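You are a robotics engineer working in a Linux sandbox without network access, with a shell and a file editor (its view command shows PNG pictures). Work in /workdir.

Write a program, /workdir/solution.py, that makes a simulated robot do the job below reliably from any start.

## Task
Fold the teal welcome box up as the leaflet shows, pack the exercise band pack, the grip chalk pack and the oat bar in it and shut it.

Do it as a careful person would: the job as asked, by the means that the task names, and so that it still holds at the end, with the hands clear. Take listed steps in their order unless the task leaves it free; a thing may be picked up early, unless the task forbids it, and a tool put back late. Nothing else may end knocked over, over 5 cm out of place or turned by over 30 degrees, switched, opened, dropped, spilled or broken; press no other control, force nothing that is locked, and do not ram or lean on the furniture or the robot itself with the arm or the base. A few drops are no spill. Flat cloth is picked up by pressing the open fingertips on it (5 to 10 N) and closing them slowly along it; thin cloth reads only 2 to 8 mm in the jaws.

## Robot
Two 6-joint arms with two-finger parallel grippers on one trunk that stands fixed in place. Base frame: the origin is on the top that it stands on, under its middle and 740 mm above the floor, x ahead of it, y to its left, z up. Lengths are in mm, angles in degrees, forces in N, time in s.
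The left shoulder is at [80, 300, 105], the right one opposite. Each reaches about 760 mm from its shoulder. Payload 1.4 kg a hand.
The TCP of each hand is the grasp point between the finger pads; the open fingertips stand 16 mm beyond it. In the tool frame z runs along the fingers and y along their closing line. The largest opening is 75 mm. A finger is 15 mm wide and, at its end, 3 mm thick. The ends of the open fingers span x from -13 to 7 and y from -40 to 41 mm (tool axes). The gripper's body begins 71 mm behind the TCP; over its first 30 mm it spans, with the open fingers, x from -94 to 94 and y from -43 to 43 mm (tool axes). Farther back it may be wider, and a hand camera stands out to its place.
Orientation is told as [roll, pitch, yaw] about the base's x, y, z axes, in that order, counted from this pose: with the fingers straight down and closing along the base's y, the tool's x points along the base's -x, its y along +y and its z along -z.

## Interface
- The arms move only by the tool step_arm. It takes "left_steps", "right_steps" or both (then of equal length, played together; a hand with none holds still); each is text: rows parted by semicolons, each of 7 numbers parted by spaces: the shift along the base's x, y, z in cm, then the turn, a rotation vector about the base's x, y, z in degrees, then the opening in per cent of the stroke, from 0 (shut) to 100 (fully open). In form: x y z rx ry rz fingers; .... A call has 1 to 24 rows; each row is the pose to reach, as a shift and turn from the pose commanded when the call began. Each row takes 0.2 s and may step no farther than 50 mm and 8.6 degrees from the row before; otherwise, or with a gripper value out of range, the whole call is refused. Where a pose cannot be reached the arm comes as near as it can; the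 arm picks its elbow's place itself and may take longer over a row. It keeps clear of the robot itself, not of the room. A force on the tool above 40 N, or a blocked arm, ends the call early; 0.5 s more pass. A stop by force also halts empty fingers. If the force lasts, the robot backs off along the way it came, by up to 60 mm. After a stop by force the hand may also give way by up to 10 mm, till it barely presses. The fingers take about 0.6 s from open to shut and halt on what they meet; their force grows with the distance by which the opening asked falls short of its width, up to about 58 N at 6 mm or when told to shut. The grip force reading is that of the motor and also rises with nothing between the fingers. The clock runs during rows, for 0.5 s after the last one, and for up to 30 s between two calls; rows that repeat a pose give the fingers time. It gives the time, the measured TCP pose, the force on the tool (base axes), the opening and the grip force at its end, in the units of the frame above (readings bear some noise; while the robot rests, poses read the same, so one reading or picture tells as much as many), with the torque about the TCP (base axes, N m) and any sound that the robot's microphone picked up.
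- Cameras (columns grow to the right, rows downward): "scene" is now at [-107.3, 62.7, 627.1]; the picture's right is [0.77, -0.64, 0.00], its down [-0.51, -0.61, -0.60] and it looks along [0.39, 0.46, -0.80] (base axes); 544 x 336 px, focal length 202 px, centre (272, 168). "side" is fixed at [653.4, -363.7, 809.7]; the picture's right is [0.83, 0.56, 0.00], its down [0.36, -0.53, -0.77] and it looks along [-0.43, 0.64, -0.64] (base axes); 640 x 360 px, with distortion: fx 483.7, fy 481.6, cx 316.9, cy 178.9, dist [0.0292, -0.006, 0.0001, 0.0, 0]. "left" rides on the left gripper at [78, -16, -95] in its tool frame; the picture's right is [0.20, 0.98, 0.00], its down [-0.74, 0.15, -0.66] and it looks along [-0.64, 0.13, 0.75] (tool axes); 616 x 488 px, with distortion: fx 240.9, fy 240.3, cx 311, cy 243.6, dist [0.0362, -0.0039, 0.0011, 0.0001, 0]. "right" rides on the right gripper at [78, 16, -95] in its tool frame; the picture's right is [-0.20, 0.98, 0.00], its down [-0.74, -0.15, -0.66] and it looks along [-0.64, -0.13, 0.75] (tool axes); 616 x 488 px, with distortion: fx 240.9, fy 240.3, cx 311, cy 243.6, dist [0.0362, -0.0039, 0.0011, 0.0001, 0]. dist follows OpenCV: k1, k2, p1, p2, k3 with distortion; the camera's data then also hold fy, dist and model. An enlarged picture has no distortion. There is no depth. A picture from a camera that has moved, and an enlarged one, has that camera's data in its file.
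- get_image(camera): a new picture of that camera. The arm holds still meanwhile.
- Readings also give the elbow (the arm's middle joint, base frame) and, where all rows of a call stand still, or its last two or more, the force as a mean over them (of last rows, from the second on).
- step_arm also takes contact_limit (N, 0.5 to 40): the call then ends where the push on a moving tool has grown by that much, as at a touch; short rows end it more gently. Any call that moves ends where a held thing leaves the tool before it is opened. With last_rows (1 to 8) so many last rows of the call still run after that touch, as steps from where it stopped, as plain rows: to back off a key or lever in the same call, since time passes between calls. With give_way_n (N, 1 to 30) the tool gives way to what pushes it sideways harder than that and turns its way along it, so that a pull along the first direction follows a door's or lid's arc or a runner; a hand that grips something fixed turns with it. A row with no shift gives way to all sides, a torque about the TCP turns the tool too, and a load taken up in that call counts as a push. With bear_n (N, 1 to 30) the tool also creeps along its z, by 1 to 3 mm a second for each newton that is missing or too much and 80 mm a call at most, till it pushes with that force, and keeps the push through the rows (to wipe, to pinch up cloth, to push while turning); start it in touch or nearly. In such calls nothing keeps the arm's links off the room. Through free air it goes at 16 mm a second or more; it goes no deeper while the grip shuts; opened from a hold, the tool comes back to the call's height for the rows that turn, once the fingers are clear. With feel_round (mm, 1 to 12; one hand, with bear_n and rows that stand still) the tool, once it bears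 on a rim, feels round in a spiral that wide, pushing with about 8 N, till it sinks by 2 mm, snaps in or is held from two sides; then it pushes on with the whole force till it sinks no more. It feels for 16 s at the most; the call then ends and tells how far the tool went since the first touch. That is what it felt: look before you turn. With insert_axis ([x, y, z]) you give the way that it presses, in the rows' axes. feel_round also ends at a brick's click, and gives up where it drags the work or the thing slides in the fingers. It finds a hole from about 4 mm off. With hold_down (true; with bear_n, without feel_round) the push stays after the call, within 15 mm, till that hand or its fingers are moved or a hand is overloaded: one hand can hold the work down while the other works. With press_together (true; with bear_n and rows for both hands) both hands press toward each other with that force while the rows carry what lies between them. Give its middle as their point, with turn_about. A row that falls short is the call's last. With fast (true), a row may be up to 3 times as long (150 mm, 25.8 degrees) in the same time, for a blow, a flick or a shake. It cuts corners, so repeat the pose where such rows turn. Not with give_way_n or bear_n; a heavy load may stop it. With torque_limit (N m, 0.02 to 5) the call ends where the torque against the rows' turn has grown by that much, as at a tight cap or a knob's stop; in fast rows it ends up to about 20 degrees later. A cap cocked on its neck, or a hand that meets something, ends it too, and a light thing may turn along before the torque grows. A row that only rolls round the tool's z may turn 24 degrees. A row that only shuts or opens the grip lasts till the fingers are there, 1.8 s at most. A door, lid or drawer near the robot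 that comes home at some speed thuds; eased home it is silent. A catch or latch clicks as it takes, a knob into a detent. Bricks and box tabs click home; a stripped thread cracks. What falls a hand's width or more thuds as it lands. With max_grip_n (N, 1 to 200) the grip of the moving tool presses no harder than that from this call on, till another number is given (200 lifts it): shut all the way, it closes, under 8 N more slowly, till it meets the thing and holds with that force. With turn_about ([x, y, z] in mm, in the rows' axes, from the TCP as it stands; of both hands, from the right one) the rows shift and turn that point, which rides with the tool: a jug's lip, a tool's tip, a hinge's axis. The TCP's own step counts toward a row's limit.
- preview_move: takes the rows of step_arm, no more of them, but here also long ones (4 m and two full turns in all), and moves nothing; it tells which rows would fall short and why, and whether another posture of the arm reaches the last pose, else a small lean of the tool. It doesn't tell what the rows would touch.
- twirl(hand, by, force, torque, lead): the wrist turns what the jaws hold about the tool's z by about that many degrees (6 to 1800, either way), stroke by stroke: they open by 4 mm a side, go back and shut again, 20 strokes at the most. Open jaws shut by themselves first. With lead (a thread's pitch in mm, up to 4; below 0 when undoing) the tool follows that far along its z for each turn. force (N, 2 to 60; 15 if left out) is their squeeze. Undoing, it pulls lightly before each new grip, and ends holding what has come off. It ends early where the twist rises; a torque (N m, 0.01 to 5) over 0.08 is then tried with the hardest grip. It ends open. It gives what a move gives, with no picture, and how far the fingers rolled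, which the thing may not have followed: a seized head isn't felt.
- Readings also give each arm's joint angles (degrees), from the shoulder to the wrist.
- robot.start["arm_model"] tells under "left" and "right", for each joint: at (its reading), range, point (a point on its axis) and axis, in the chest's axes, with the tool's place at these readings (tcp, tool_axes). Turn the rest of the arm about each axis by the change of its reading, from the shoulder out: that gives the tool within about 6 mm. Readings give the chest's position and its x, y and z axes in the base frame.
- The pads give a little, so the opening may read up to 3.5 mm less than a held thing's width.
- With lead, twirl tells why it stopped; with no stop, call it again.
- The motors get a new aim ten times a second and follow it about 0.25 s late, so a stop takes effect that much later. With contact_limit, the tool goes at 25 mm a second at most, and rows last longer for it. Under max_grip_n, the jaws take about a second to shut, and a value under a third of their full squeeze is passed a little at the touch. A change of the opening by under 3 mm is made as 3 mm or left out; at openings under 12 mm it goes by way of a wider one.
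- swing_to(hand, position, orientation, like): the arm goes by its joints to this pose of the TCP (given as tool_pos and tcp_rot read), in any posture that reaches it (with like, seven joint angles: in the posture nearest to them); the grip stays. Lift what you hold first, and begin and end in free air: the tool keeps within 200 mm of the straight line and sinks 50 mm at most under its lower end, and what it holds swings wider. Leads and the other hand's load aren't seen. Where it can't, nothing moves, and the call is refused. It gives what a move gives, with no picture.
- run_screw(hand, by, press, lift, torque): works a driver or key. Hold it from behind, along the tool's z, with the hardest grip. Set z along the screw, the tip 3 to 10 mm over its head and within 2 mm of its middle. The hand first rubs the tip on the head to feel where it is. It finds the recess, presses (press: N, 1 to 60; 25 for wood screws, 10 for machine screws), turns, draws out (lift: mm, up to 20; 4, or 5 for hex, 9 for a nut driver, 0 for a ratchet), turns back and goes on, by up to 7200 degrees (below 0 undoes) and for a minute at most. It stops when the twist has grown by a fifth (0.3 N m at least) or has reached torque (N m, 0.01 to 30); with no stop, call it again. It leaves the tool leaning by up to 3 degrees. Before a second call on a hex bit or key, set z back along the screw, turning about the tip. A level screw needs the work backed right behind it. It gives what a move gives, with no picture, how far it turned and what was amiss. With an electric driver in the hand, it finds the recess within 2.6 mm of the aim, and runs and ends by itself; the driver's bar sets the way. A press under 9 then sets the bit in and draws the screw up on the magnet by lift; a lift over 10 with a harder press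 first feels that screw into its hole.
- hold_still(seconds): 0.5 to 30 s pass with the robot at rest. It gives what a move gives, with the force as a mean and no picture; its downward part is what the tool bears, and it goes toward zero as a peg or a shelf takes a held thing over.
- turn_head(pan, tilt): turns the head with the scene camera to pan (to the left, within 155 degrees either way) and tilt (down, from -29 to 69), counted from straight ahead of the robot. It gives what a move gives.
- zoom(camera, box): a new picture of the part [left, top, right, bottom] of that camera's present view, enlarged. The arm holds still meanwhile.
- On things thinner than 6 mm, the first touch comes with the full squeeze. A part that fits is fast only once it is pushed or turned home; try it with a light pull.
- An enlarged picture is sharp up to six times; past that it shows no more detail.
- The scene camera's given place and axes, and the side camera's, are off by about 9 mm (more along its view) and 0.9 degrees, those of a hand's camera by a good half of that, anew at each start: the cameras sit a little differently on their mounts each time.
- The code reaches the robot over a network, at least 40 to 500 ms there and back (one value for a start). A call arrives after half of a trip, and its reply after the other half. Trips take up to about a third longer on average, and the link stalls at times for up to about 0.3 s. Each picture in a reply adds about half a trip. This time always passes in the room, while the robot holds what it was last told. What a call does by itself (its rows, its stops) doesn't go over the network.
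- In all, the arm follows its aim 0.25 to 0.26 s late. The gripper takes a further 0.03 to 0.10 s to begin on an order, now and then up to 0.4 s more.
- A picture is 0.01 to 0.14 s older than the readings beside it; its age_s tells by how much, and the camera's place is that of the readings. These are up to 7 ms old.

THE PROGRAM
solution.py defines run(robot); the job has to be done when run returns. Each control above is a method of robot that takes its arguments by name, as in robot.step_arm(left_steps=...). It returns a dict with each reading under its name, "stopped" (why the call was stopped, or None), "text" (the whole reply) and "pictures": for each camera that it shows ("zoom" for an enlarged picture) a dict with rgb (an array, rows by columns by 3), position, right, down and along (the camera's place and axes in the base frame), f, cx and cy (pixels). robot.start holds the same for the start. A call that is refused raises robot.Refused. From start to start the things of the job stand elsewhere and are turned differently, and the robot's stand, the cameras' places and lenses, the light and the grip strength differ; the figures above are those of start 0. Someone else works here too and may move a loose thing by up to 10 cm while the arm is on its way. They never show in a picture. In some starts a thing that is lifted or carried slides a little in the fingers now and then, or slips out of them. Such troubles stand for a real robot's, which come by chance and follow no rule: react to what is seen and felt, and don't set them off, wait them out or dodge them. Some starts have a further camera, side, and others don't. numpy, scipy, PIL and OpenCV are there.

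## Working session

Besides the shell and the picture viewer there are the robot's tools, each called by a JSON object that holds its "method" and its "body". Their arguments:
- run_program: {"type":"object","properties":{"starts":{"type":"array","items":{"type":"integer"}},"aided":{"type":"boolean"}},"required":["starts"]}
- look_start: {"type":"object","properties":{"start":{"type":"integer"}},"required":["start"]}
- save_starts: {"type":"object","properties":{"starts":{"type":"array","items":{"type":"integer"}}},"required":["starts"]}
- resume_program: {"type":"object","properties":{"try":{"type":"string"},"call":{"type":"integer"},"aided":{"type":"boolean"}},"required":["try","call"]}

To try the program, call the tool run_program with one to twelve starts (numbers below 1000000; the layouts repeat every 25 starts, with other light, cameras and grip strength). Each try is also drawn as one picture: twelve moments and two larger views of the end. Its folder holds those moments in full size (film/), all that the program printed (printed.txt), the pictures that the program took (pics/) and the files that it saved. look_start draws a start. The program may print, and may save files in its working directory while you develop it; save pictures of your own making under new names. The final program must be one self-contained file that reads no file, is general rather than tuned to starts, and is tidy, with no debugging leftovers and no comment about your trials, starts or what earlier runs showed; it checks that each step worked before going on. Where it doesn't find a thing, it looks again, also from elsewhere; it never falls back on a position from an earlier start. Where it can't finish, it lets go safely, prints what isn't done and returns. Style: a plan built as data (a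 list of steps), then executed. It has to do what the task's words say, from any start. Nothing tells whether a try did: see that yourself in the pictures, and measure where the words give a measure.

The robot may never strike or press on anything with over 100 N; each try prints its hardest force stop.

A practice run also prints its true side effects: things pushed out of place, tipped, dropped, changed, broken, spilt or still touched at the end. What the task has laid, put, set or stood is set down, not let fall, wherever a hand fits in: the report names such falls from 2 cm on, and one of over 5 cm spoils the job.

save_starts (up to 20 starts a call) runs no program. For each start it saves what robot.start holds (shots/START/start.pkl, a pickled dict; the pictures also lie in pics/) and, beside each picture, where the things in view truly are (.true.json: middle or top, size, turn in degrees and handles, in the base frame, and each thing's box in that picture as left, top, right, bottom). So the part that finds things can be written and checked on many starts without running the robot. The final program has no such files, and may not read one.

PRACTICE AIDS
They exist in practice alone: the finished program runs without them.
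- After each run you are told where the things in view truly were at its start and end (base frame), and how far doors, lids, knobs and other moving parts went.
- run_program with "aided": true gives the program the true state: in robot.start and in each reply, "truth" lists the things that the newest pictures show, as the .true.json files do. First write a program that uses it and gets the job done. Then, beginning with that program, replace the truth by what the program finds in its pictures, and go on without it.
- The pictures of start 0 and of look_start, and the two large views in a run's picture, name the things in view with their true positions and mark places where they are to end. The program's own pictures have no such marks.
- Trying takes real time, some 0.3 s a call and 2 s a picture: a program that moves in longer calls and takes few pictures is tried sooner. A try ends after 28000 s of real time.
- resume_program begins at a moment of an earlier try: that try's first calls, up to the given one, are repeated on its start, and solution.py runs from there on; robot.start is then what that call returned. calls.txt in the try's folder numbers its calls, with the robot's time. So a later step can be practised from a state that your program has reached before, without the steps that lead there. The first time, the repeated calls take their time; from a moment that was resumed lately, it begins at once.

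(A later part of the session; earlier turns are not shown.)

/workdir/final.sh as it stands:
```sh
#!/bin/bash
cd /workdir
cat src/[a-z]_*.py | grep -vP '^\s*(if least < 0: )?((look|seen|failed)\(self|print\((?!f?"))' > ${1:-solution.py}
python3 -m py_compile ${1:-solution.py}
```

```bash
cd /workdir && ./final.sh && cp solution.py old/final_074.py && cat src/g_pack.py src/h_lid.py | grep -vP '^\s*(if least < 0: )?((look|seen|failed)\(self|print\((?!f?"))'
```

```text
# ------------------------------------------------------------------- packing

# Each pack's size, the hue of its wrapper with the usual spread, and a saturation that only the wrapper has.
PACKS = {"exercise band pack": (vec(95, 42, 17), 122, 32, 0.35),
         "grip chalk pack": (vec(55, 40, 17), 220, 17, 0.4),
         "oat bar": (vec(100, 32, 16), 21, 11, 0.5)}
CORNERS = np.array([(x, y, z) for x in (-0.5, 0.5) for y in (-0.5, 0.5) for z in (0, 1)])
AROUND = np.array([(cosd(a), sind(a)) for a in range(0, 360, 10)])


def find_pack(cam, name, foot):
    """Fit a pack that stands at height foot to the patch of its colour. Returns (x, y, yaw) and the misfit in mm, or None."""
    size, hue, spread, strong = PACKS[name]
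    eye, level = cam["position"], foot + size[2]
    low = np.maximum(eye[:2] - 450, [-250, -400])
    X, Y = np.meshgrid(np.arange(low[0], eye[0] + 450), np.arange(low[1], eye[1] + 450), indexing="ij")
    view = np.nan_to_num(sample(cam["rgb"].astype(np.float32) / 255, project(cam, np.dstack([X, Y, X * 0 + level]))))
    h, s, v = cv2.split(cv2.cvtColor(cv2.GaussianBlur(view, (0, 0), 0.8), cv2.COLOR_RGB2HSV))
    patches, pure = {}, (np.abs(wrap(h - hue)) < spread) & (s > strong)
    for least, wide in product((0.25, 0.35, 0.45, 0.55), (0.7, 1, 1.25, 1.5, 1.7)):
        mask = (np.abs(wrap(h - hue)) < spread * wide) & (s > least) & (v > 0.1)
        mask = cv2.morphologyEx(mask.astype(np.uint8), cv2.MORPH_OPEN, np.ones((2, 2)))
        labels = cv2.connectedComponents(cv2.dilate(mask, np.ones((21, 21))))[1] * mask
        areas, cores = np.bincount(labels.ravel()), np.bincount(labels.ravel(), pure.ravel())
        for k in np.nonzero((areas > 300) & (areas < 12000) & (cores > 0.2 * areas))[0]:
            patch = np.argwhere(labels == k).astype(np.float32)
            patches[tuple(((cv2.convexHull(patch)[:, 0] + low - 0.5) @ AROUND.T).max(0))] = patch
    best = None
    for seen, patch in patches.items():
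        along = np.linalg.eigh(np.cov(patch.T))[1][:, 1]

        def miss(x):
            rays = (CORNERS * size) @ rot_z(x[2]).T + [x[0], x[1], foot] - eye
            return ((eye + rays * (level - eye[2]) / rays[:, 2:])[:, :2] @ AROUND.T).max(0) - seen - x[3]

        for yaw in heading(along) + vec(0, 60, 120):
            fit = least_squares(lambda x: np.r_[miss(x), 3 * x[3]], [*(patch.mean(0) + low), yaw, 0], loss="soft_l1", max_nfev=15)
            misfit = np.sqrt(np.mean(fit.fun ** 2))
            if best is None or misfit < best[1]:
                best = fit.x[:3], misfit
    return best


BOARD = 8
PACK_GRIP = 6
STOW_GRIP = leaning(5, 0, 90)
PACK_VIEW = vec(-20, 42, 92)
LOOKOUTS = [(270, 75), (260, 105), (260, 45), (380, 90), (380, 60), (380, 115), (240, 10), (200, -25), (200, 70)]      # reach and heading


class Packer(Folder):
    """The left hand stacks the packs in the middle of the box."""

    load = None

    def over(self, spot, height, beyond=0):
        """Fingertips over a pack at (x, y, yaw), with the jaws across it and the camera toward the shoulder."""
        inward = heading(self.arms["left"].points[0][:2] - spot[:2])
        A = leaning(0, 0, inward + wrap(2 * (spot[2] - inward)) / 2)
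        return vec(*spot[:2], height) - beyond * A[:, 0], A

    def spot_pack(self, name):
        """Find a pack with the hand camera, and end with the open hand above it."""
        def find(p, A):
            self.go("left", p, A, 100)
            cam = self.hand_view("left")
            return min((find_pack(cam, name, foot) or (None, 99) for foot in (BOARD, 0)), key=lambda found: found[1])

        for reach, angle in LOOKOUTS:
            with suppress(Trouble):
                spot, misfit = find(*self.over(vec(*(self.arms["left"].points[0] + rot_z(angle) @ EX * reach)[:2], angle), 105))
                for allowed in (3, 3, 5, 8):
                    if misfit > 15:
                        break
                    before = spot
                    spot, misfit = find(*self.over(before, 90, 18))
                    if misfit < allowed and np.linalg.norm(spot[:2] - before[:2]) < 20:
                        return spot
        raise Trouble(f"the {name} is not to be seen")

    def holds(self):
        return self.load is not None and -7 < self.gap("left") - PACKS[self.load][0][1] < 4

    def grasp(self, name, p, A):
        """Shut the jaws gently on a pack, with the fingertips at p."""
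        arm, self.load = self.arms["left"], name
        self.play(left=arm.line([(p, A), (p, A, min(100, (PACKS[name][0][1] + 12) / 0.75))]))
        self.play(left=[(arm.aim, 0, arm.push)], max_grip_n=PACK_GRIP)

    def let_go(self):
        arm = self.arms["left"]
        self.play(left=[(arm.aim, (PACKS[self.load][0][1] + 5) / 0.75, arm.push)], max_grip_n=200)
        self.load = None

    def pick(self, name):
        """Take a pack up from where it lies outside the box. Returns how far its middle is from the fingers, toward the camera."""
        arm, size, spot = self.arms["left"], PACKS[name][0], self.spot_pack(name)

        def spare(beyond):
            q = arm.reach(*self.over(spot, 10, beyond))[0]
            return min(self.clearance("left", q), self.box_room("left", q, 100), 8) - abs(beyond) / 100

        beyond = max(size[0] * vec(0, 0.1, 0.22, -0.1, -0.22), key=spare)
        (p, A), wide = self.over(spot, 0, beyond), min(100, (size[1] + 26) / 0.75)
        self.play(free=True, left=arm.line([(p + 40 * EZ, A, wide)]), max_grip_n=200)
        self.trim("left", within=2)
        self.play(left=arm.line([(p + 16 * EZ, A), (p, A, wide, -EZ)], 8))
        p[2] = arm.tip()[0][2]
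        found = find_pack(self.hand_view("left"), name, min(p[2], BOARD))
        along, across, _ = vec(*(found[0] - arm.tip()[0])[:2], 0) @ A if found else (99, 99, 0)
        if p[2] < BOARD + 8 and abs(along - beyond) < 12 and abs(across) < 12:
            self.grasp(name, p + 3 * EZ, A)
        self.play(left=arm.line([(p + 15 * EZ, A), (p + 36 * EZ, A)], 12))
        if not self.holds():
            raise Trouble(f"the {name} is not in the jaws")
        return along

    def bring_pack(self, name):
        """Carry the held pack low over the table, and then over the side wall."""
        def toward(y, z):
            return lambda: self.play(left=arm.arc(arm.reach(*self.keyed(vec(-25, y, z), STOW_GRIP)[:2])[0]))

        self.use("left")
        arm = self.arms["left"]
        for leg in (toward(230, 42), self.observe, toward(175, 70),
                    lambda: self.move("left", *[(P, STOW_GRIP) for P in (vec(-15, 150, 80), vec(-12, 30, 80), vec(0, -4, 72))])):
            if not self.holds() or leg():
                raise Trouble(f"the {name} does not get to the box")

    def stow(self, floor, offset):
        """Set the held pack down in the middle of the box, at height floor."""
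        A, P = STOW_GRIP, vec(3, max(-2 - offset, -10 - floor), floor)
        self.trim("left")
        self.move("left", (P + 14 * EZ, A), (P + 5 * EZ, A), step=8)
        P = self.felt("left")
        self.let_go()
        self.move("left", (P + EZ - A[:, 2] * 20, A), (P - A[:, 2] * (78 - P[2]), A), step=12)
        self.move("left", (vec(-22, 30, 84), A), (PACK_VIEW, A, 75), step=30)

    def see_packed(self, name, floor):
        """The middle of a pack in box axes if it is in the box, else None; and whether it lies flat and clear of the lid's flaps."""
        self.use("left")
        self.go_to("left", PACK_VIEW, STOW_GRIP, 75)
        found = find_pack(self.hand_view("left"), name, floor)
        if found is None or found[1] > 20:
            return None, False
        middle = rot_z(-self.box[2]) @ vec(*(found[0] - self.box)[:2], 0)
        corners = middle + (CORNERS * PACKS[name][0]) @ rot_z(found[0][2] - self.box[2]).T
        return middle if (np.abs(middle) < (54, 88, 1)).all() else None, found[1] < 5 and (np.abs(corners) < (40, 69, 99)).all()

    def regrip(self, name, middle, floor):
        """Lift a pack that lies askew in the box. Returns how far its middle is from the fingers."""
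        P = vec(np.clip(middle[0], -5, 5), np.clip(middle[1], -45, 45), floor + 5)
        self.move("left", (P * [1, 1, 0] + 80 * EZ, STOW_GRIP, 72), (P, STOW_GRIP), step=12)
        self.grasp(name, *self.keyed(P, STOW_GRIP)[:2])
        self.move("left", (P + 18 * EZ, STOW_GRIP), (vec(3, -2, floor + 23), STOW_GRIP), step=12)
        return middle[1] - P[1]

    def set_down(self):
        """Lower a pack that is still held on to what lies under it, clear of the side wall."""
        self.use("left")
        arm, P = self.arms["left"], self.felt("left")
        if P[2] > 60 and abs(P[1]) < 160:
            self.move("left", (vec(-25, 190, P[2]), STOW_GRIP))
        p, R = arm.tip()
        self.play(left=arm.line([(p * [1, 1, 0] + 8 * EZ, R)], 8), contact_limit=6)
        self.let_go()


# ------------------------------------------------------------------- the lid

CORNER_Y = -20


def tuck_grip(lid, tuck, away=0):
    """Jaws astride the tuck, from its free edge and slanting in from the side."""
    R, t = panel_pose("tuck", {"back": 90, "lid": lid, "tuck": tuck})
    A = R @ rot(EY * 90) @ leaning(0, 32, 90)
    return R @ vec(240, 38, 1.5) + t - A[:, 2] * away, A


def wing_way(w):
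    A = pointing(*between([(25, -99, 60, -81), (50, -97, 60, -83), (100, -81, 61, -99), (130, -72, 62, -108), (160, -66, 62, -114)], w))
    return touching("left wing", {"back": 90, "left wing": w}, (177, 115), A)


def jaw_axes(turn):
    """Axes of jaws that close across the lid's creases, with the line from the far to the near fingertip turned so far down."""
    return rot(-EY * turn) @ leaning(0, 30, 90)


def tuck_way(lid, tuck):
    """The near finger on the tuck, and the far one coming to lie behind the lid."""
    along, turn, gap = between([(45, 42, 14, 60), (72, 41, 2, 60), (112, 38, -7.5, 52), (116, 38, -11.7, 43)], tuck)
    R, t = panel_pose("tuck", {"back": 90, "lid": lid, "tuck": tuck})
    turn += 0.72 * lid
    return R @ vec(216 + along, CORNER_Y, 0) + t + rot(-EY * turn) @ vec(gap / 2, 0, 3), jaw_axes(turn), R @ EZ, gap


def corner_way(lid, tuck=116):
    """The corner of lid and tuck in the jaws, which push it toward the lid's hinge and so keep the tuck bent."""
    P, A, _, gap = tuck_way(lid, tuck)
    inward = unit((on_panel("lid", {"back": 90}, 112.2, 0, 1.5) - P) * [1, 0, 1])
    return P + 2 * inward, A, np.cross(EY, inward), gap, 5.5 * inward


def lid_way(lid):
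    """The far finger presses the lid shut, while the near one swings clear of the front wall."""
    turn, gap = between([(72, 40, 44), (73, 28, 48), (74, 14, 57), (76, 4, 62), (90, 4, 62)], lid)
    R, t = panel_pose("lid", {"back": 90, "lid": lid})
    return R @ vec(178, CORNER_Y, 0) + t - rot(-EY * turn) @ vec(gap / 2, 0, -3), jaw_axes(turn), R @ EZ, gap


class Closer(Packer):
    def hold_tuck(self, hand):
        """Pinch the tuck of the upright lid and press the box on the table."""
        self.use(hand)
        lid, tuck = self.folds["lid"] + self.folds["back"] - 90, self.folds["tuck"]
        self.go_to(hand, *tuck_grip(lid, tuck, 50), 44)
        self.move(hand, tuck_grip(lid, tuck))
        self.trim(hand)
        self.move(hand, *[(*tuck_grip(lid, tuck), gap) for gap in (30, 15, 0, 0)])
        if not 1 < self.gap(hand) < 5:
            raise Trouble("the tuck is not in the jaws")
        self.move(hand, *[(*tuck_grip(0, 0), 0, -f * EZ) for f in (2, 4)])

    def fold_wing(self, hand, until=166, seconds=15):
        """Push a wing round and hold it overbent."""
        self.use(hand)
        start = self.folds.get(hand + " wing", 0) - 24
        P, A, _ = wing_way(start)
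        self.go_to(hand, P - A[:, 2] * 40, A, 0)
        self.move(hand, (P, A))
        self.sweep(hand, wing_way, np.linspace(start + 10, until, int((until - start) / 9)), 2, 5, 4)
        self.dwell(seconds)
        self.follow(hand, wing_way, range(until - 10, 59, -10))
        P, A, _ = wing_way(60)
        self.move(hand, (P - A[:, 2] * 50, A))
        self.folds[hand + " wing"] = 90

    def crease_tuck(self, hand, seconds=12):
        """Bend the pinched tuck over, so that it stays bent far enough to be pushed on."""
        self.use(hand)
        for part in np.linspace(7, 84, 12).reshape(-1, 4):
            self.move(hand, *[(*tuck_grip(4 * ramp(a, 0, 20), a), 0, -4 * EZ) for a in part])
        self.dwell(seconds)
        self.move(hand, *[(*tuck_grip(2, a), 0, -4 * EZ) for a in (75, 65, 55, 46)])
        self.folds.update(lid=0, tuck=48)
        self.release(hand, 40, 50)

    def shut(self, hand):
        """One hand pins the box by a side wall. The other bends the tuck in, takes the corner of lid and tuck
        between its jaws and leads the tuck down behind the front wall."""
        mate, lid, tuck = other(hand), self.folds["lid"] + self.folds["back"] - 90, self.folds["tuck"]

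        def lid_at(a):
            return lid + between([(0, 0), (8, 6), (25, 9), (50, 11), (65, 14)], a - tuck)[0] * ramp(lid, 64, 44)

        self.pin(mate, vec(-22, 84, 62), pointing(-90, 40, 0), 22)
        self.observe(at=(30, 0, 90))
        self.use(hand)
        P, A, n, gap = tuck_way(lid, tuck)
        self.go_to(hand, P - 25 * n, A, gap)
        self.trim(hand)
        self.move(hand, (P, A))
        self.folds.update(lid=45, tuck=60)
        self.sweep(hand, lambda a: tuck_way(lid_at(a), a), tuck + (112 - tuck) * vec(1, 2, 4, 6, 8, 10, 11.5, 13, 15) / 15, 2.5, 5.5)
        lid = lid_at(112)
        self.sweep(hand, lambda a: corner_way(a, min(116, 112 + 1.4 * (a - lid))),
                   [lid + 1, lid + 2, lid + 3, *np.linspace(lid + 3, 72, int((69 - lid) / 5.5) + 2)[1:]], 2, 7)
        if np.linalg.norm((corner_way(72)[0] - self.felt(hand)) * [1, 0, 1]) > 12:
            raise Trouble("the tuck does not go down behind the front wall")
        self.sweep(hand, lid_way, [72, 73, 74, 76, 82, 88, 92, 93], 4.5, 10, 4)
        if self.felt(hand)[2] < lid_way(86)[0][2]:
            self.dwell(10)
        self.unpin(hand)
        self.unpin(mate)

    def press_lid(self, hand):
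        """Press down a lid whose tuck is already behind the front wall."""
        def way(a):
            return touching("lid", {"back": 90, "lid": a}, (195, 20), leaning(10, 25, 90))

        self.use(hand)
        start = self.folds["lid"] + self.folds["back"] - 100
        self.go_to(hand, *way(start)[:2], 0)
        self.sweep(hand, way, np.linspace(start + 4, 93, 9), 3, 10)
        self.dwell(10)
        self.unpin(hand)
```

```bash
cd /workdir && wc -l solution.py && grep -n "print(\|look(\|seen(\|failed(\|truth\|open(\|pickle\|#" solution.py | cut -c1-150; diff old/final_071.py solution.py | grep -c '^[<>]'; python3 - <<'EOF'
import ast,builtins,re
src=open('/workdir/solution.py').read(); t=ast.parse(src)
names=[n.name for n in ast.walk(t) if isinstance(n,(ast.FunctionDef,ast.ClassDef))]+[x.id for n in t.body if isinstance(n,ast.Assign) for tg in n.targets for x in ast.walk(tg) if isinstance(x,ast.Name)]
print('unused:',[n for n in set(names) if len(re.findall(r'\b'+n+r'\b',src))<2])
defined=set(names)|set(dir(builtins))|{n.id for n in ast.walk(t) if isinstance(n,ast.Name) and isinstance(n.ctx,ast.Store)}|{a.arg for a in ast.walk(t) if isinstance(a,ast.arg)}|{(a.asname or a.name) for n in ast.walk(t) if isinstance(n,(ast.Import,ast.ImportFrom)) for a in n.names}|{n.name for n in ast.walk(t) if isinstance(n,ast.ExceptHandler)}
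print('undefined:',{n.id for n in ast.walk(t) if isinstance(n,ast.Name)}-defined)
EOF
```

```text
2033 solution.py
26:# ------------------------------------------------------------------ geometry
111:# ---------------------------------------------------------------------- arms
115:# Spread of an arm's unknown errors: camera mount, joint zeros, foot.
118:SAG = vec(0, 0.05, 0.03, 0.26, 0.45, 0)      # degrees that a link yields to one N m
148:        self.q = self.at.copy()          # joints as read
149:        self.aim = self.at.copy()        # joints as wanted
150:        self.told = self.at.copy()       # joints as commanded
151:        self.way = np.zeros(6)           # the way each joint last moved, -1 to 1
152:        self.lag = np.ones((2, 6))       # friction lag as a share of the usual one, for each way
154:        self.push = np.zeros(3)          # the force that the fingertips are to exert
398:# ----------------------------------------------------------------- the blank
399:# Box axes: origin under the middle of the floor, x toward the lid, z up.
765:# --------------------------------------------------------------- calibration
769:# How far back, up and outward a hand may go at the ends of a swing.
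783:        self.places = []      # (x, y, yaw) of the blank, each time it lay somewhere new
785:        self.tips = {}        # for each hand, its camera and the pixels of its fingertips in several pictures
786:        self.edge = None      # the x of the table's far edge
787:        self.leeway = 40      # the room that a swing keeps
789:        self.folds = {}       # the angle of each crease
1017:# ------------------------------------------------------------------- motions
1115:# ------------------------------------------------------------------- folding
1473:# ------------------------------------------------------------------- packing
1475:# Each pack's size, the hue of its wrapper with the usual spread, and a saturation that only the wrapper has.
1520:LOOKOUTS = [(270, 75), (260, 105), (260, 45), (380, 90), (380, 60), (380, 115), (240, 10), (200, -25), (200, 70)]      # reach and heading
1642:# ------------------------------------------------------------------- the lid
1764:# ------------------------------------------------------------------ the plan
1783:    again = 0         # how often the present step has failed
1784:    taken = None      # the pack that was last taken toward the box
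1793:                print(f"Could not {what}: {trouble}.")
2031:            print("Not done: " + "; ".join(what for what, *_ in PLAN[k:]) + ".")
2033:    print("The box is folded, packed and shut.")
108
unused: ['run']
undefined: set()
```

{"method": "run_program", "body": {"starts": [64,65,66,67,68,69,70,71,72,73,74,75]}}

```text
start 64: the program ran to its end; ended at 1381 s after 567 calls; force stops 0; side effects: none; picture: runs/075_start64/film.png
truly, at the start (base frame, mm): teal welcome box middle [237.0, 230.0, 2.0], turned 96.0 degrees; exercise band pack middle [61.0, 606.0, 17.0], turned 81.0 degrees; teal welcome box inside top [233.0, 230.0, 3.0], turned 96.0 degrees; grip chalk pack middle [149.0, 586.0, 17.0], turned 78.0 degrees; oat bar middle [232.0, 568.0, 16.0], turned 74.0 degrees; teal welcome box front wall middle [319.0, 239.0, 2.0], turned to 0.0 degrees (shut 90.0, open 0.0); teal welcome box right front ear middle [306.0, 347.0, 2.0], turned to -0.0 degrees (shut 90.0, open 0.0); teal welcome box left front ear middle [329.0, 131.0, 2.0], turned to -0.0 degrees (shut 90.0, open 0.0); teal welcome box right outer wall middle [224.0, 347.0, 2.0], turned to -0.0 degrees (shut 90.0, open 0.0); teal welcome box right wall top middle [220.0, 379.0, 2.0], turned to 0.0 degrees (shut 90.0, open 0.0); teal welcome box right inner wall middle [217.0, 411.0, 2.0], turned to 0.0 degrees (shut 90.0, open 0.0); teal welcome box left outer wall middle [249.0, 113.0, 2.0], turned to -0.0 degrees (shut 90.0, open 0.0); teal welcome box back wall middle [154.0, 221.0, 2.0], turned to -0.0 degrees (shut 90.0, open 0.0); teal welcome box right back ear middle [144.0, 329.0, 2.0], turned to 0.0 degrees (shut 90.0, open 0.0); teal welcome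 box left wall top middle [253.0, 81.0, 2.0], turned to 0.0 degrees (shut 90.0, open 0.0); teal welcome box left inner wall middle [256.0, 50.0, 2.0], turned to 0.0 degrees (shut 90.0, open 0.0)
truly, at the end (base frame, mm): teal welcome box middle [250.0, -6.0, 2.0], turned -90.0 degrees; exercise band pack middle [250.0, -1.0, 12.0], turned -91.0 degrees; teal welcome box inside top [254.0, -6.0, 3.0], turned -90.0 degrees; grip chalk pack middle [253.0, -2.0, 29.0], turned -90.0 degrees; oat bar middle [251.0, -4.0, 45.0], turned -90.0 degrees; teal welcome box right wall top middle [250.0, -92.0, 60.0], turned to 88.7 degrees (shut 90.0, open 0.0); teal welcome box right outer wall middle [250.0, -95.0, 31.0], turned to 89.5 degrees (shut 90.0, open 0.0); teal welcome box right front ear middle [219.0, -91.0, 29.0], turned to 89.5 degrees (shut 90.0, open 0.0); teal welcome box right inner wall middle [250.0, -88.0, 31.0], turned to 90.6 degrees (shut 90.0, open 0.0); teal welcome box right back ear middle [279.0, -92.0, 29.0], turned to 89.5 degrees (shut 90.0, open 0.0); teal welcome box left wall top middle [250.0, 79.0, 60.0], turned to 87.1 degrees (shut 90.0, open 0.0); teal welcome box left outer wall middle [250.0, 82.0, 31.0], turned to 89.5 degrees (shut 90.0, open 0.0); teal welcome box right lid wing middle [250.0, -80.0, 36.0], turned to 100.1 degrees (shut 90.0, open 0.0); teal welcome box left front ear middle [220.0, 79.0, 29.0], turned to 89.5 degrees (shut 90.0, open 0.0); teal welcome box left inner wall middle [250.0, 75.0, 31.0], turned to 92.2 degrees (shut 90.0, open 0.0); teal welcome box left back ear middle [280.0, 79.0, 29.0], turned to 89.5 degrees (shut 90.0, open 0.0)
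truly, parts that move: teal welcome box front wall turns from 90 (shut) to 0 (open) degrees: 0 at the start, 0 to 140.4 on the way, 89.2 at the end; teal welcome box right front ear turns from 90 (shut) to 0 (open) degrees: -0 at the start, -8.2 to 158.7 on the way, 89.5 at the end; teal welcome box left front ear turns from 90 (shut) to 0 (open) degrees: -0 at the start, -8.2 to 155 on the way, 89.5 at the end; teal welcome box right outer wall turns from 90 (shut) to 0 (open) degrees: -0 at the start, -0 to 90.6 on the way, 89.5 at the end; teal welcome box right wall top turns from 90 (shut) to 0 (open) degrees: 0 at the start, 0 to 99 on the way, 88.7 at the end; teal welcome box right inner wall turns from 90 (shut) to 0 (open) degrees: 0 at the start, 0 to 108.5 on the way, 90.6 at the end; teal welcome box left outer wall turns from 90 (shut) to 0 (open) degrees: -0 at the start, -0.6 to 90.5 on the way, 89.5 at the end; teal welcome box back wall turns from 90 (shut) to 0 (open) degrees: -0 at the start, -0.2 to 133.4 on the way, 91.2 at the end
The box is folded, packed and shut.

start 65: the program ran to its end; ended at 1321 s after 543 calls; force stops 0; side effects: none; picture: runs/075_start65/film.png
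truly, at the start (base frame, mm): teal welcome box middle [207.0, 192.0, 2.0], turned 106.0 degrees; exercise band pack middle [26.0, 548.0, 17.0], turned 102.0 degrees; teal welcome box inside top [203.0, 191.0, 3.0], turned 106.0 degrees; grip chalk pack middle [115.0, 560.0, 17.0], turned 98.0 degrees; oat bar middle [199.0, 572.0, 16.0], turned 95.0 degrees; teal welcome box front wall middle [286.0, 216.0, 2.0], turned to 0.0 degrees (shut 90.0, open 0.0); teal welcome box right front ear middle [255.0, 320.0, 2.0], turned to -0.0 degrees (shut 90.0, open 0.0); teal welcome box left front ear middle [316.0, 111.0, 2.0], turned to -0.0 degrees (shut 90.0, open 0.0); teal welcome box right outer wall middle [174.0, 305.0, 2.0], turned to -0.0 degrees (shut 90.0, open 0.0); teal welcome box right wall top middle [165.0, 336.0, 2.0], turned to 0.0 degrees (shut 90.0, open 0.0); teal welcome box right inner wall middle [156.0, 367.0, 2.0], turned to 0.0 degrees (shut 90.0, open 0.0); teal welcome box left outer wall middle [240.0, 80.0, 2.0], turned to -0.0 degrees (shut 90.0, open 0.0); teal welcome box left wall top middle [249.0, 49.0, 2.0], turned to 0.0 degrees (shut 90.0, open 0.0); teal welcome box back wall middle [127.0, 169.0, 2.0], turned to -0.0 degrees (shut 90.0, open 0.0); teal welcome box right back ear middle [98.0, 274.0, 2.0], turned to 0.0 degrees (shut 90.0, open 0.0); teal welcome box left inner wall middle [258.0, 18.0, 2.0], turned to 0.0 degrees (shut 90.0, open 0.0)
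truly, at the end (base frame, mm): teal welcome box middle [247.0, -2.0, 2.0], turned -90.0 degrees; exercise band pack middle [248.0, 0.0, 12.0], turned -90.0 degrees; teal welcome box inside top [251.0, -2.0, 3.0], turned -90.0 degrees; grip chalk pack middle [248.0, 5.0, 29.0], turned -89.0 degrees; oat bar middle [249.0, 1.0, 45.0], turned -91.0 degrees; teal welcome box left wall top middle [247.0, 83.0, 60.0], turned to 88.2 degrees (shut 90.0, open 0.0); teal welcome box right wall top middle [247.0, -87.0, 60.0], turned to 89.7 degrees (shut 90.0, open 0.0); teal welcome box left outer wall middle [247.0, 86.0, 31.0], turned to 89.5 degrees (shut 90.0, open 0.0); teal welcome box right outer wall middle [247.0, -91.0, 31.0], turned to 89.5 degrees (shut 90.0, open 0.0); teal welcome box left front ear middle [216.0, 83.0, 29.0], turned to 89.5 degrees (shut 90.0, open 0.0); teal welcome box right front ear middle [216.0, -87.0, 29.0], turned to 89.8 degrees (shut 90.0, open 0.0); teal welcome box left inner wall middle [247.0, 79.0, 31.0], turned to 91.1 degrees (shut 90.0, open 0.0); teal welcome box left back ear middle [277.0, 83.0, 29.0], turned to 89.5 degrees (shut 90.0, open 0.0); teal welcome box right inner wall middle [247.0, -84.0, 31.0], turned to 89.6 degrees (shut 90.0, open 0.0); teal welcome box right back ear middle [277.0, -87.0, 29.0], turned to 90.0 degrees (shut 90.0, open 0.0); welcome box board middle [120.0, 561.0, 4.0], turned 98.0 degrees
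truly, parts that move: teal welcome box front wall turns from 90 (shut) to 0 (open) degrees: 0 at the start, 0 to 140.3 on the way, 89.3 at the end; teal welcome box right front ear turns from 90 (shut) to 0 (open) degrees: -0 at the start, -8 to 156.5 on the way, 89.8 at the end; teal welcome box left front ear turns from 90 (shut) to 0 (open) degrees: -0 at the start, -8 to 155.6 on the way, 89.5 at the end; teal welcome box right outer wall turns from 90 (shut) to 0 (open) degrees: -0 at the start, -0 to 90.5 on the way, 89.5 at the end; teal welcome box right wall top turns from 90 (shut) to 0 (open) degrees: 0 at the start, 0 to 98.2 on the way, 89.7 at the end; teal welcome box right inner wall turns from 90 (shut) to 0 (open) degrees: 0 at the start, 0 to 106.1 on the way, 89.6 at the end; teal welcome box left outer wall turns from 90 (shut) to 0 (open) degrees: -0 at the start, -0.5 to 90.6 on the way, 89.5 at the end; teal welcome box left wall top turns from 90 (shut) to 0 (open) degrees: 0 at the start, -0.1 to 94.8 on the way, 88.2 at the end
The box is folded, packed and shut.

start 66: the program ran to its end; ended at 1342 s after 571 calls; force stops 0; side effects: none; picture: runs/075_start66/film.png
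truly, at the start (base frame, mm): teal welcome box middle [215.0, 245.0, 2.0], turned 84.0 degrees; exercise band pack middle [57.0, 518.0, 17.0], turned 107.0 degrees; teal welcome box inside top [211.0, 245.0, 3.0], turned 84.0 degrees; grip chalk pack middle [145.0, 538.0, 17.0], turned 103.0 degrees; oat bar middle [227.0, 557.0, 16.0], turned 100.0 degrees; teal welcome box right front ear middle [307.0, 344.0, 2.0], turned to -0.0 degrees (shut 90.0, open 0.0); teal welcome box front wall middle [297.0, 236.0, 2.0], turned to 0.0 degrees (shut 90.0, open 0.0); teal welcome box right outer wall middle [227.0, 361.0, 2.0], turned to -0.0 degrees (shut 90.0, open 0.0); teal welcome box right wall top middle [230.0, 394.0, 2.0], turned to 0.0 degrees (shut 90.0, open 0.0); teal welcome box left front ear middle [285.0, 128.0, 2.0], turned to -0.0 degrees (shut 90.0, open 0.0); teal welcome box right inner wall middle [233.0, 425.0, 2.0], turned to 0.0 degrees (shut 90.0, open 0.0); teal welcome box left outer wall middle [203.0, 128.0, 2.0], turned to -0.0 degrees (shut 90.0, open 0.0); teal welcome box right back ear middle [145.0, 361.0, 2.0], turned to 0.0 degrees (shut 90.0, open 0.0); teal welcome box back wall middle [132.0, 253.0, 2.0], turned to -0.0 degrees (shut 90.0, open 0.0); teal welcome box left wall top middle [200.0, 95.0, 2.0], turned to 0.0 degrees (shut 90.0, open 0.0); teal welcome box left inner wall middle [197.0, 64.0, 2.0], turned to 0.0 degrees (shut 90.0, open 0.0)
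truly, at the end (base frame, mm): teal welcome box middle [245.0, -4.0, 2.0], turned -89.0 degrees; exercise band pack middle [246.0, 3.0, 12.0], turned -89.0 degrees; teal welcome box inside top [249.0, -4.0, 3.0], turned -89.0 degrees; grip chalk pack middle [247.0, 1.0, 29.0], turned -88.0 degrees; oat bar middle [245.0, -4.0, 45.0], turned -89.0 degrees; welcome box board middle [150.0, 539.0, 4.0], turned 103.0 degrees; teal welcome box right wall top middle [246.0, -89.0, 60.0], turned to 89.5 degrees (shut 90.0, open 0.0); teal welcome box right outer wall middle [246.0, -93.0, 31.0], turned to 89.5 degrees (shut 90.0, open 0.0); teal welcome box right front ear middle [215.0, -90.0, 30.0], turned to 89.8 degrees (shut 90.0, open 0.0); teal welcome box left wall top middle [243.0, 81.0, 60.0], turned to 86.6 degrees (shut 90.0, open 0.0); teal welcome box left outer wall middle [243.0, 84.0, 31.0], turned to 89.5 degrees (shut 90.0, open 0.0); teal welcome box right inner wall middle [246.0, -86.0, 31.0], turned to 89.7 degrees (shut 90.0, open 0.0); teal welcome box right back ear middle [276.0, -89.0, 29.0], turned to 89.9 degrees (shut 90.0, open 0.0); teal welcome box left front ear middle [213.0, 80.0, 30.0], turned to 89.5 degrees (shut 90.0, open 0.0); teal welcome box left back ear middle [273.0, 81.0, 29.0], turned to 89.5 degrees (shut 90.0, open 0.0); teal welcome box left inner wall middle [243.0, 77.0, 31.0], turned to 92.7 degrees (shut 90.0, open 0.0)
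truly, parts that move: teal welcome box right front ear turns from 90 (shut) to 0 (open) degrees: -0 at the start, -7.6 to 155.8 on the way, 89.8 at the end; teal welcome box front wall turns from 90 (shut) to 0 (open) degrees: 0 at the start, 0 to 140.1 on the way, 89.2 at the end; teal welcome box right outer wall turns from 90 (shut) to 0 (open) degrees: -0 at the start, -0 to 90.5 on the way, 89.5 at the end; teal welcome box right wall top turns from 90 (shut) to 0 (open) degrees: 0 at the start, 0 to 98.6 on the way, 89.5 at the end; teal welcome box left front ear turns from 90 (shut) to 0 (open) degrees: -0 at the start, -7.6 to 155.9 on the way, 89.5 at the end; teal welcome box right inner wall turns from 90 (shut) to 0 (open) degrees: 0 at the start, 0 to 105.2 on the way, 89.7 at the end; teal welcome box left outer wall turns from 90 (shut) to 0 (open) degrees: -0 at the start, -0.5 to 90.6 on the way, 89.5 at the end; teal welcome box right back ear turns from 90 (shut) to 0 (open) degrees: 0 at the start, 0 to 157.7 on the way, 89.9 at the end
The box is folded, packed and shut.

start 67: the program ran to its end; ended at 1287 s after 564 calls; force stops 0; side effects: none; picture: runs/075_start67/film.png
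truly, at the start (base frame, mm): teal welcome box middle [196.0, 83.0, 2.0], turned 116.0 degrees; exercise band pack middle [29.0, 498.0, 17.0], turned 79.0 degrees; teal welcome box inside top [192.0, 82.0, 3.0], turned 116.0 degrees; grip chalk pack middle [116.0, 475.0, 17.0], turned 76.0 degrees; oat bar middle [198.0, 454.0, 16.0], turned 72.0 degrees; teal welcome box right front ear middle [221.0, 217.0, 2.0], turned to -0.0 degrees (shut 90.0, open 0.0); teal welcome box front wall middle [270.0, 120.0, 2.0], turned to 0.0 degrees (shut 90.0, open 0.0); teal welcome box left inner wall middle [277.0, -79.0, 2.0], turned to 0.0 degrees (shut 90.0, open 0.0); teal welcome box right outer wall middle [144.0, 189.0, 2.0], turned to -0.0 degrees (shut 90.0, open 0.0); teal welcome box right wall top middle [129.0, 218.0, 2.0], turned to 0.0 degrees (shut 90.0, open 0.0); teal welcome box left wall top middle [262.0, -51.0, 2.0], turned to 0.0 degrees (shut 90.0, open 0.0); teal welcome box left front ear middle [317.0, 22.0, 2.0], turned to -0.0 degrees (shut 90.0, open 0.0); teal welcome box right inner wall middle [115.0, 246.0, 2.0], turned to 0.0 degrees (shut 90.0, open 0.0); teal welcome box left outer wall middle [248.0, -22.0, 2.0], turned to -0.0 degrees (shut 90.0, open 0.0); welcome box board middle [121.0, 474.0, 4.0], turned 76.0 degrees; teal welcome box left back ear middle [171.0, -50.0, 2.0], turned to 0.0 degrees (shut 90.0, open 0.0)
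truly, at the end (base frame, mm): teal welcome box middle [245.0, -5.0, 2.0], turned -90.0 degrees; exercise band pack middle [247.0, -2.0, 12.0], turned -91.0 degrees; teal welcome box inside top [249.0, -5.0, 3.0], turned -90.0 degrees; grip chalk pack middle [245.0, -3.0, 29.0], turned -90.0 degrees; oat bar middle [246.0, -2.0, 45.0], turned -90.0 degrees; welcome box board middle [121.0, 474.0, 4.0], turned 76.0 degrees; teal welcome box right wall top middle [245.0, -90.0, 60.0], turned to 88.6 degrees (shut 90.0, open 0.0); teal welcome box right outer wall middle [245.0, -93.0, 31.0], turned to 89.5 degrees (shut 90.0, open 0.0); teal welcome box right front ear middle [215.0, -90.0, 29.0], turned to 89.9 degrees (shut 90.0, open 0.0); teal welcome box right inner wall middle [245.0, -86.0, 31.0], turned to 90.7 degrees (shut 90.0, open 0.0); teal welcome box right back ear middle [275.0, -90.0, 29.0], turned to 90.0 degrees (shut 90.0, open 0.0); teal welcome box left wall top middle [246.0, 81.0, 60.0], turned to 87.2 degrees (shut 90.0, open 0.0); teal welcome box left outer wall middle [246.0, 84.0, 31.0], turned to 89.5 degrees (shut 90.0, open 0.0); teal welcome box right lid wing middle [246.0, -78.0, 36.0], turned to 100.0 degrees (shut 90.0, open 0.0); teal welcome box left front ear middle [215.0, 80.0, 29.0], turned to 89.5 degrees (shut 90.0, open 0.0); teal welcome box left inner wall middle [246.0, 77.0, 31.0], turned to 92.1 degrees (shut 90.0, open 0.0)
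truly, parts that move: teal welcome box right front ear turns from 90 (shut) to 0 (open) degrees: -0 at the start, -8.7 to 157.8 on the way, 89.9 at the end; teal welcome box front wall turns from 90 (shut) to 0 (open) degrees: 0 at the start, 0 to 140.6 on the way, 89.4 at the end; teal welcome box left inner wall turns from 90 (shut) to 0 (open) degrees: 0 at the start, 0 to 107.6 on the way, 92.1 at the end; teal welcome box right outer wall turns from 90 (shut) to 0 (open) degrees: -0 at the start, -0 to 90.5 on the way, 89.5 at the end; teal welcome box right wall top turns from 90 (shut) to 0 (open) degrees: 0 at the start, 0 to 98.1 on the way, 88.6 at the end; teal welcome box left wall top turns from 90 (shut) to 0 (open) degrees: 0 at the start, -0.1 to 92.3 on the way, 87.2 at the end; teal welcome box left front ear turns from 90 (shut) to 0 (open) degrees: -0 at the start, -8.7 to 155.8 on the way, 89.5 at the end; teal welcome box right inner wall turns from 90 (shut) to 0 (open) degrees: 0 at the start, 0 to 108.1 on the way, 90.7 at the end
The box is folded, packed and shut.

start 68: the program ran to its end; ended at 1320 s after 597 calls; force stops 0; side effects: none; picture: runs/075_start68/film.png
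truly, at the start (base frame, mm): teal welcome box middle [224.0, 242.0, 2.0], turned 76.0 degrees; exercise band pack middle [44.0, 579.0, 17.0], turned 88.0 degrees; teal welcome box inside top [220.0, 243.0, 3.0], turned 76.0 degrees; grip chalk pack middle [133.0, 569.0, 17.0], turned 84.0 degrees; oat bar middle [218.0, 560.0, 16.0], turned 81.0 degrees; teal welcome box right front ear middle [330.0, 328.0, 2.0], turned to -0.0 degrees (shut 90.0, open 0.0); teal welcome box front wall middle [305.0, 222.0, 2.0], turned to 0.0 degrees (shut 90.0, open 0.0); teal welcome box right outer wall middle [253.0, 356.0, 2.0], turned to -0.0 degrees (shut 90.0, open 0.0); teal welcome box right wall top middle [261.0, 388.0, 2.0], turned to 0.0 degrees (shut 90.0, open 0.0); teal welcome box right inner wall middle [268.0, 419.0, 2.0], turned to 0.0 degrees (shut 90.0, open 0.0); teal welcome box left front ear middle [277.0, 117.0, 2.0], turned to -0.0 degrees (shut 90.0, open 0.0); teal welcome box right back ear middle [171.0, 368.0, 2.0], turned to 0.0 degrees (shut 90.0, open 0.0); teal welcome box back wall middle [144.0, 263.0, 2.0], turned to -0.0 degrees (shut 90.0, open 0.0); teal welcome box left outer wall middle [196.0, 128.0, 2.0], turned to -0.0 degrees (shut 90.0, open 0.0); teal welcome box left wall top middle [188.0, 97.0, 2.0], turned to 0.0 degrees (shut 90.0, open 0.0); teal welcome box left back ear middle [119.0, 157.0, 2.0], turned to 0.0 degrees (shut 90.0, open 0.0)
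truly, at the end (base frame, mm): teal welcome box middle [254.0, -8.0, 2.0], turned -91.0 degrees; exercise band pack middle [256.0, -8.0, 12.0], turned -90.0 degrees; teal welcome box inside top [258.0, -8.0, 3.0], turned -91.0 degrees; grip chalk pack middle [257.0, -2.0, 29.0], turned -91.0 degrees; oat bar middle [257.0, -5.0, 45.0], turned -91.0 degrees; teal welcome box right wall top middle [253.0, -93.0, 60.0], turned to 89.4 degrees (shut 90.0, open 0.0); teal welcome box right outer wall middle [253.0, -96.0, 31.0], turned to 89.5 degrees (shut 90.0, open 0.0); teal welcome box right front ear middle [222.0, -92.0, 29.0], turned to 89.5 degrees (shut 90.0, open 0.0); teal welcome box right inner wall middle [253.0, -89.0, 31.0], turned to 89.9 degrees (shut 90.0, open 0.0); teal welcome box right back ear middle [283.0, -93.0, 29.0], turned to 89.5 degrees (shut 90.0, open 0.0); teal welcome box left wall top middle [255.0, 78.0, 60.0], turned to 88.0 degrees (shut 90.0, open 0.0); teal welcome box left outer wall middle [256.0, 81.0, 31.0], turned to 89.5 degrees (shut 90.0, open 0.0); teal welcome box left front ear middle [225.0, 78.0, 29.0], turned to 89.5 degrees (shut 90.0, open 0.0); teal welcome box right lid wing middle [254.0, -80.0, 37.0], turned to 102.3 degrees (shut 90.0, open 0.0); teal welcome box left inner wall middle [255.0, 74.0, 31.0], turned to 91.3 degrees (shut 90.0, open 0.0); teal welcome box left back ear middle [285.0, 77.0, 29.0], turned to 89.5 degrees (shut 90.0, open 0.0)
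truly, parts that move: teal welcome box right front ear turns from 90 (shut) to 0 (open) degrees: -0 at the start, -7.6 to 157.3 on the way, 89.5 at the end; teal welcome box front wall turns from 90 (shut) to 0 (open) degrees: 0 at the start, 0 to 140.2 on the way, 89.3 at the end; teal welcome box right outer wall turns from 90 (shut) to 0 (open) degrees: -0 at the start, -0 to 90.5 on the way, 89.5 at the end; teal welcome box right wall top turns from 90 (shut) to 0 (open) degrees: 0 at the start, 0 to 98.2 on the way, 89.4 at the end; teal welcome box right inner wall turns from 90 (shut) to 0 (open) degrees: 0 at the start, 0 to 109.6 on the way, 89.9 at the end; teal welcome box left front ear turns from 90 (shut) to 0 (open) degrees: -0 at the start, -7.6 to 155.2 on the way, 89.5 at the end; teal welcome box right back ear turns from 90 (shut) to 0 (open) degrees: 0 at the start, 0 to 158 on the way, 89.5 at the end; teal welcome box back wall turns from 90 (shut) to 0 (open) degrees: -0 at the start, -0.1 to 133.9 on the way, 91.2 at the end
The box is folded, packed and shut.

start 69: the program ran to its end; ended at 1414 s after 566 calls; force stops 0; side effects: none; picture: runs/075_start69/film.png
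truly, at the start (base frame, mm): teal welcome box middle [210.0, 212.0, 2.0], turned 116.0 degrees; exercise band pack middle [10.0, 587.0, 17.0], turned 85.0 degrees; teal welcome box inside top [206.0, 210.0, 3.0], turned 116.0 degrees; grip chalk pack middle [99.0, 573.0, 17.0], turned 81.0 degrees; oat bar middle [183.0, 560.0, 16.0], turned 78.0 degrees; teal welcome box front wall middle [284.0, 247.0, 2.0], turned to 0.0 degrees (shut 90.0, open 0.0); teal welcome box left front ear middle [330.0, 149.0, 2.0], turned to -0.0 degrees (shut 90.0, open 0.0); teal welcome box right front ear middle [236.0, 345.0, 2.0], turned to -0.0 degrees (shut 90.0, open 0.0); teal welcome box left outer wall middle [261.0, 106.0, 2.0], turned to -0.0 degrees (shut 90.0, open 0.0); teal welcome box right outer wall middle [159.0, 317.0, 2.0], turned to -0.0 degrees (shut 90.0, open 0.0); teal welcome box left wall top middle [275.0, 76.0, 2.0], turned to 0.0 degrees (shut 90.0, open 0.0); teal welcome box right wall top middle [145.0, 347.0, 2.0], turned to 0.0 degrees (shut 90.0, open 0.0); teal welcome box left inner wall middle [288.0, 48.0, 2.0], turned to 0.0 degrees (shut 90.0, open 0.0); teal welcome box right inner wall middle [131.0, 375.0, 2.0], turned to 0.0 degrees (shut 90.0, open 0.0); teal welcome box back wall middle [135.0, 176.0, 2.0], turned to -0.0 degrees (shut 90.0, open 0.0); teal welcome box left back ear middle [183.0, 78.0, 2.0], turned to 0.0 degrees (shut 90.0, open 0.0)
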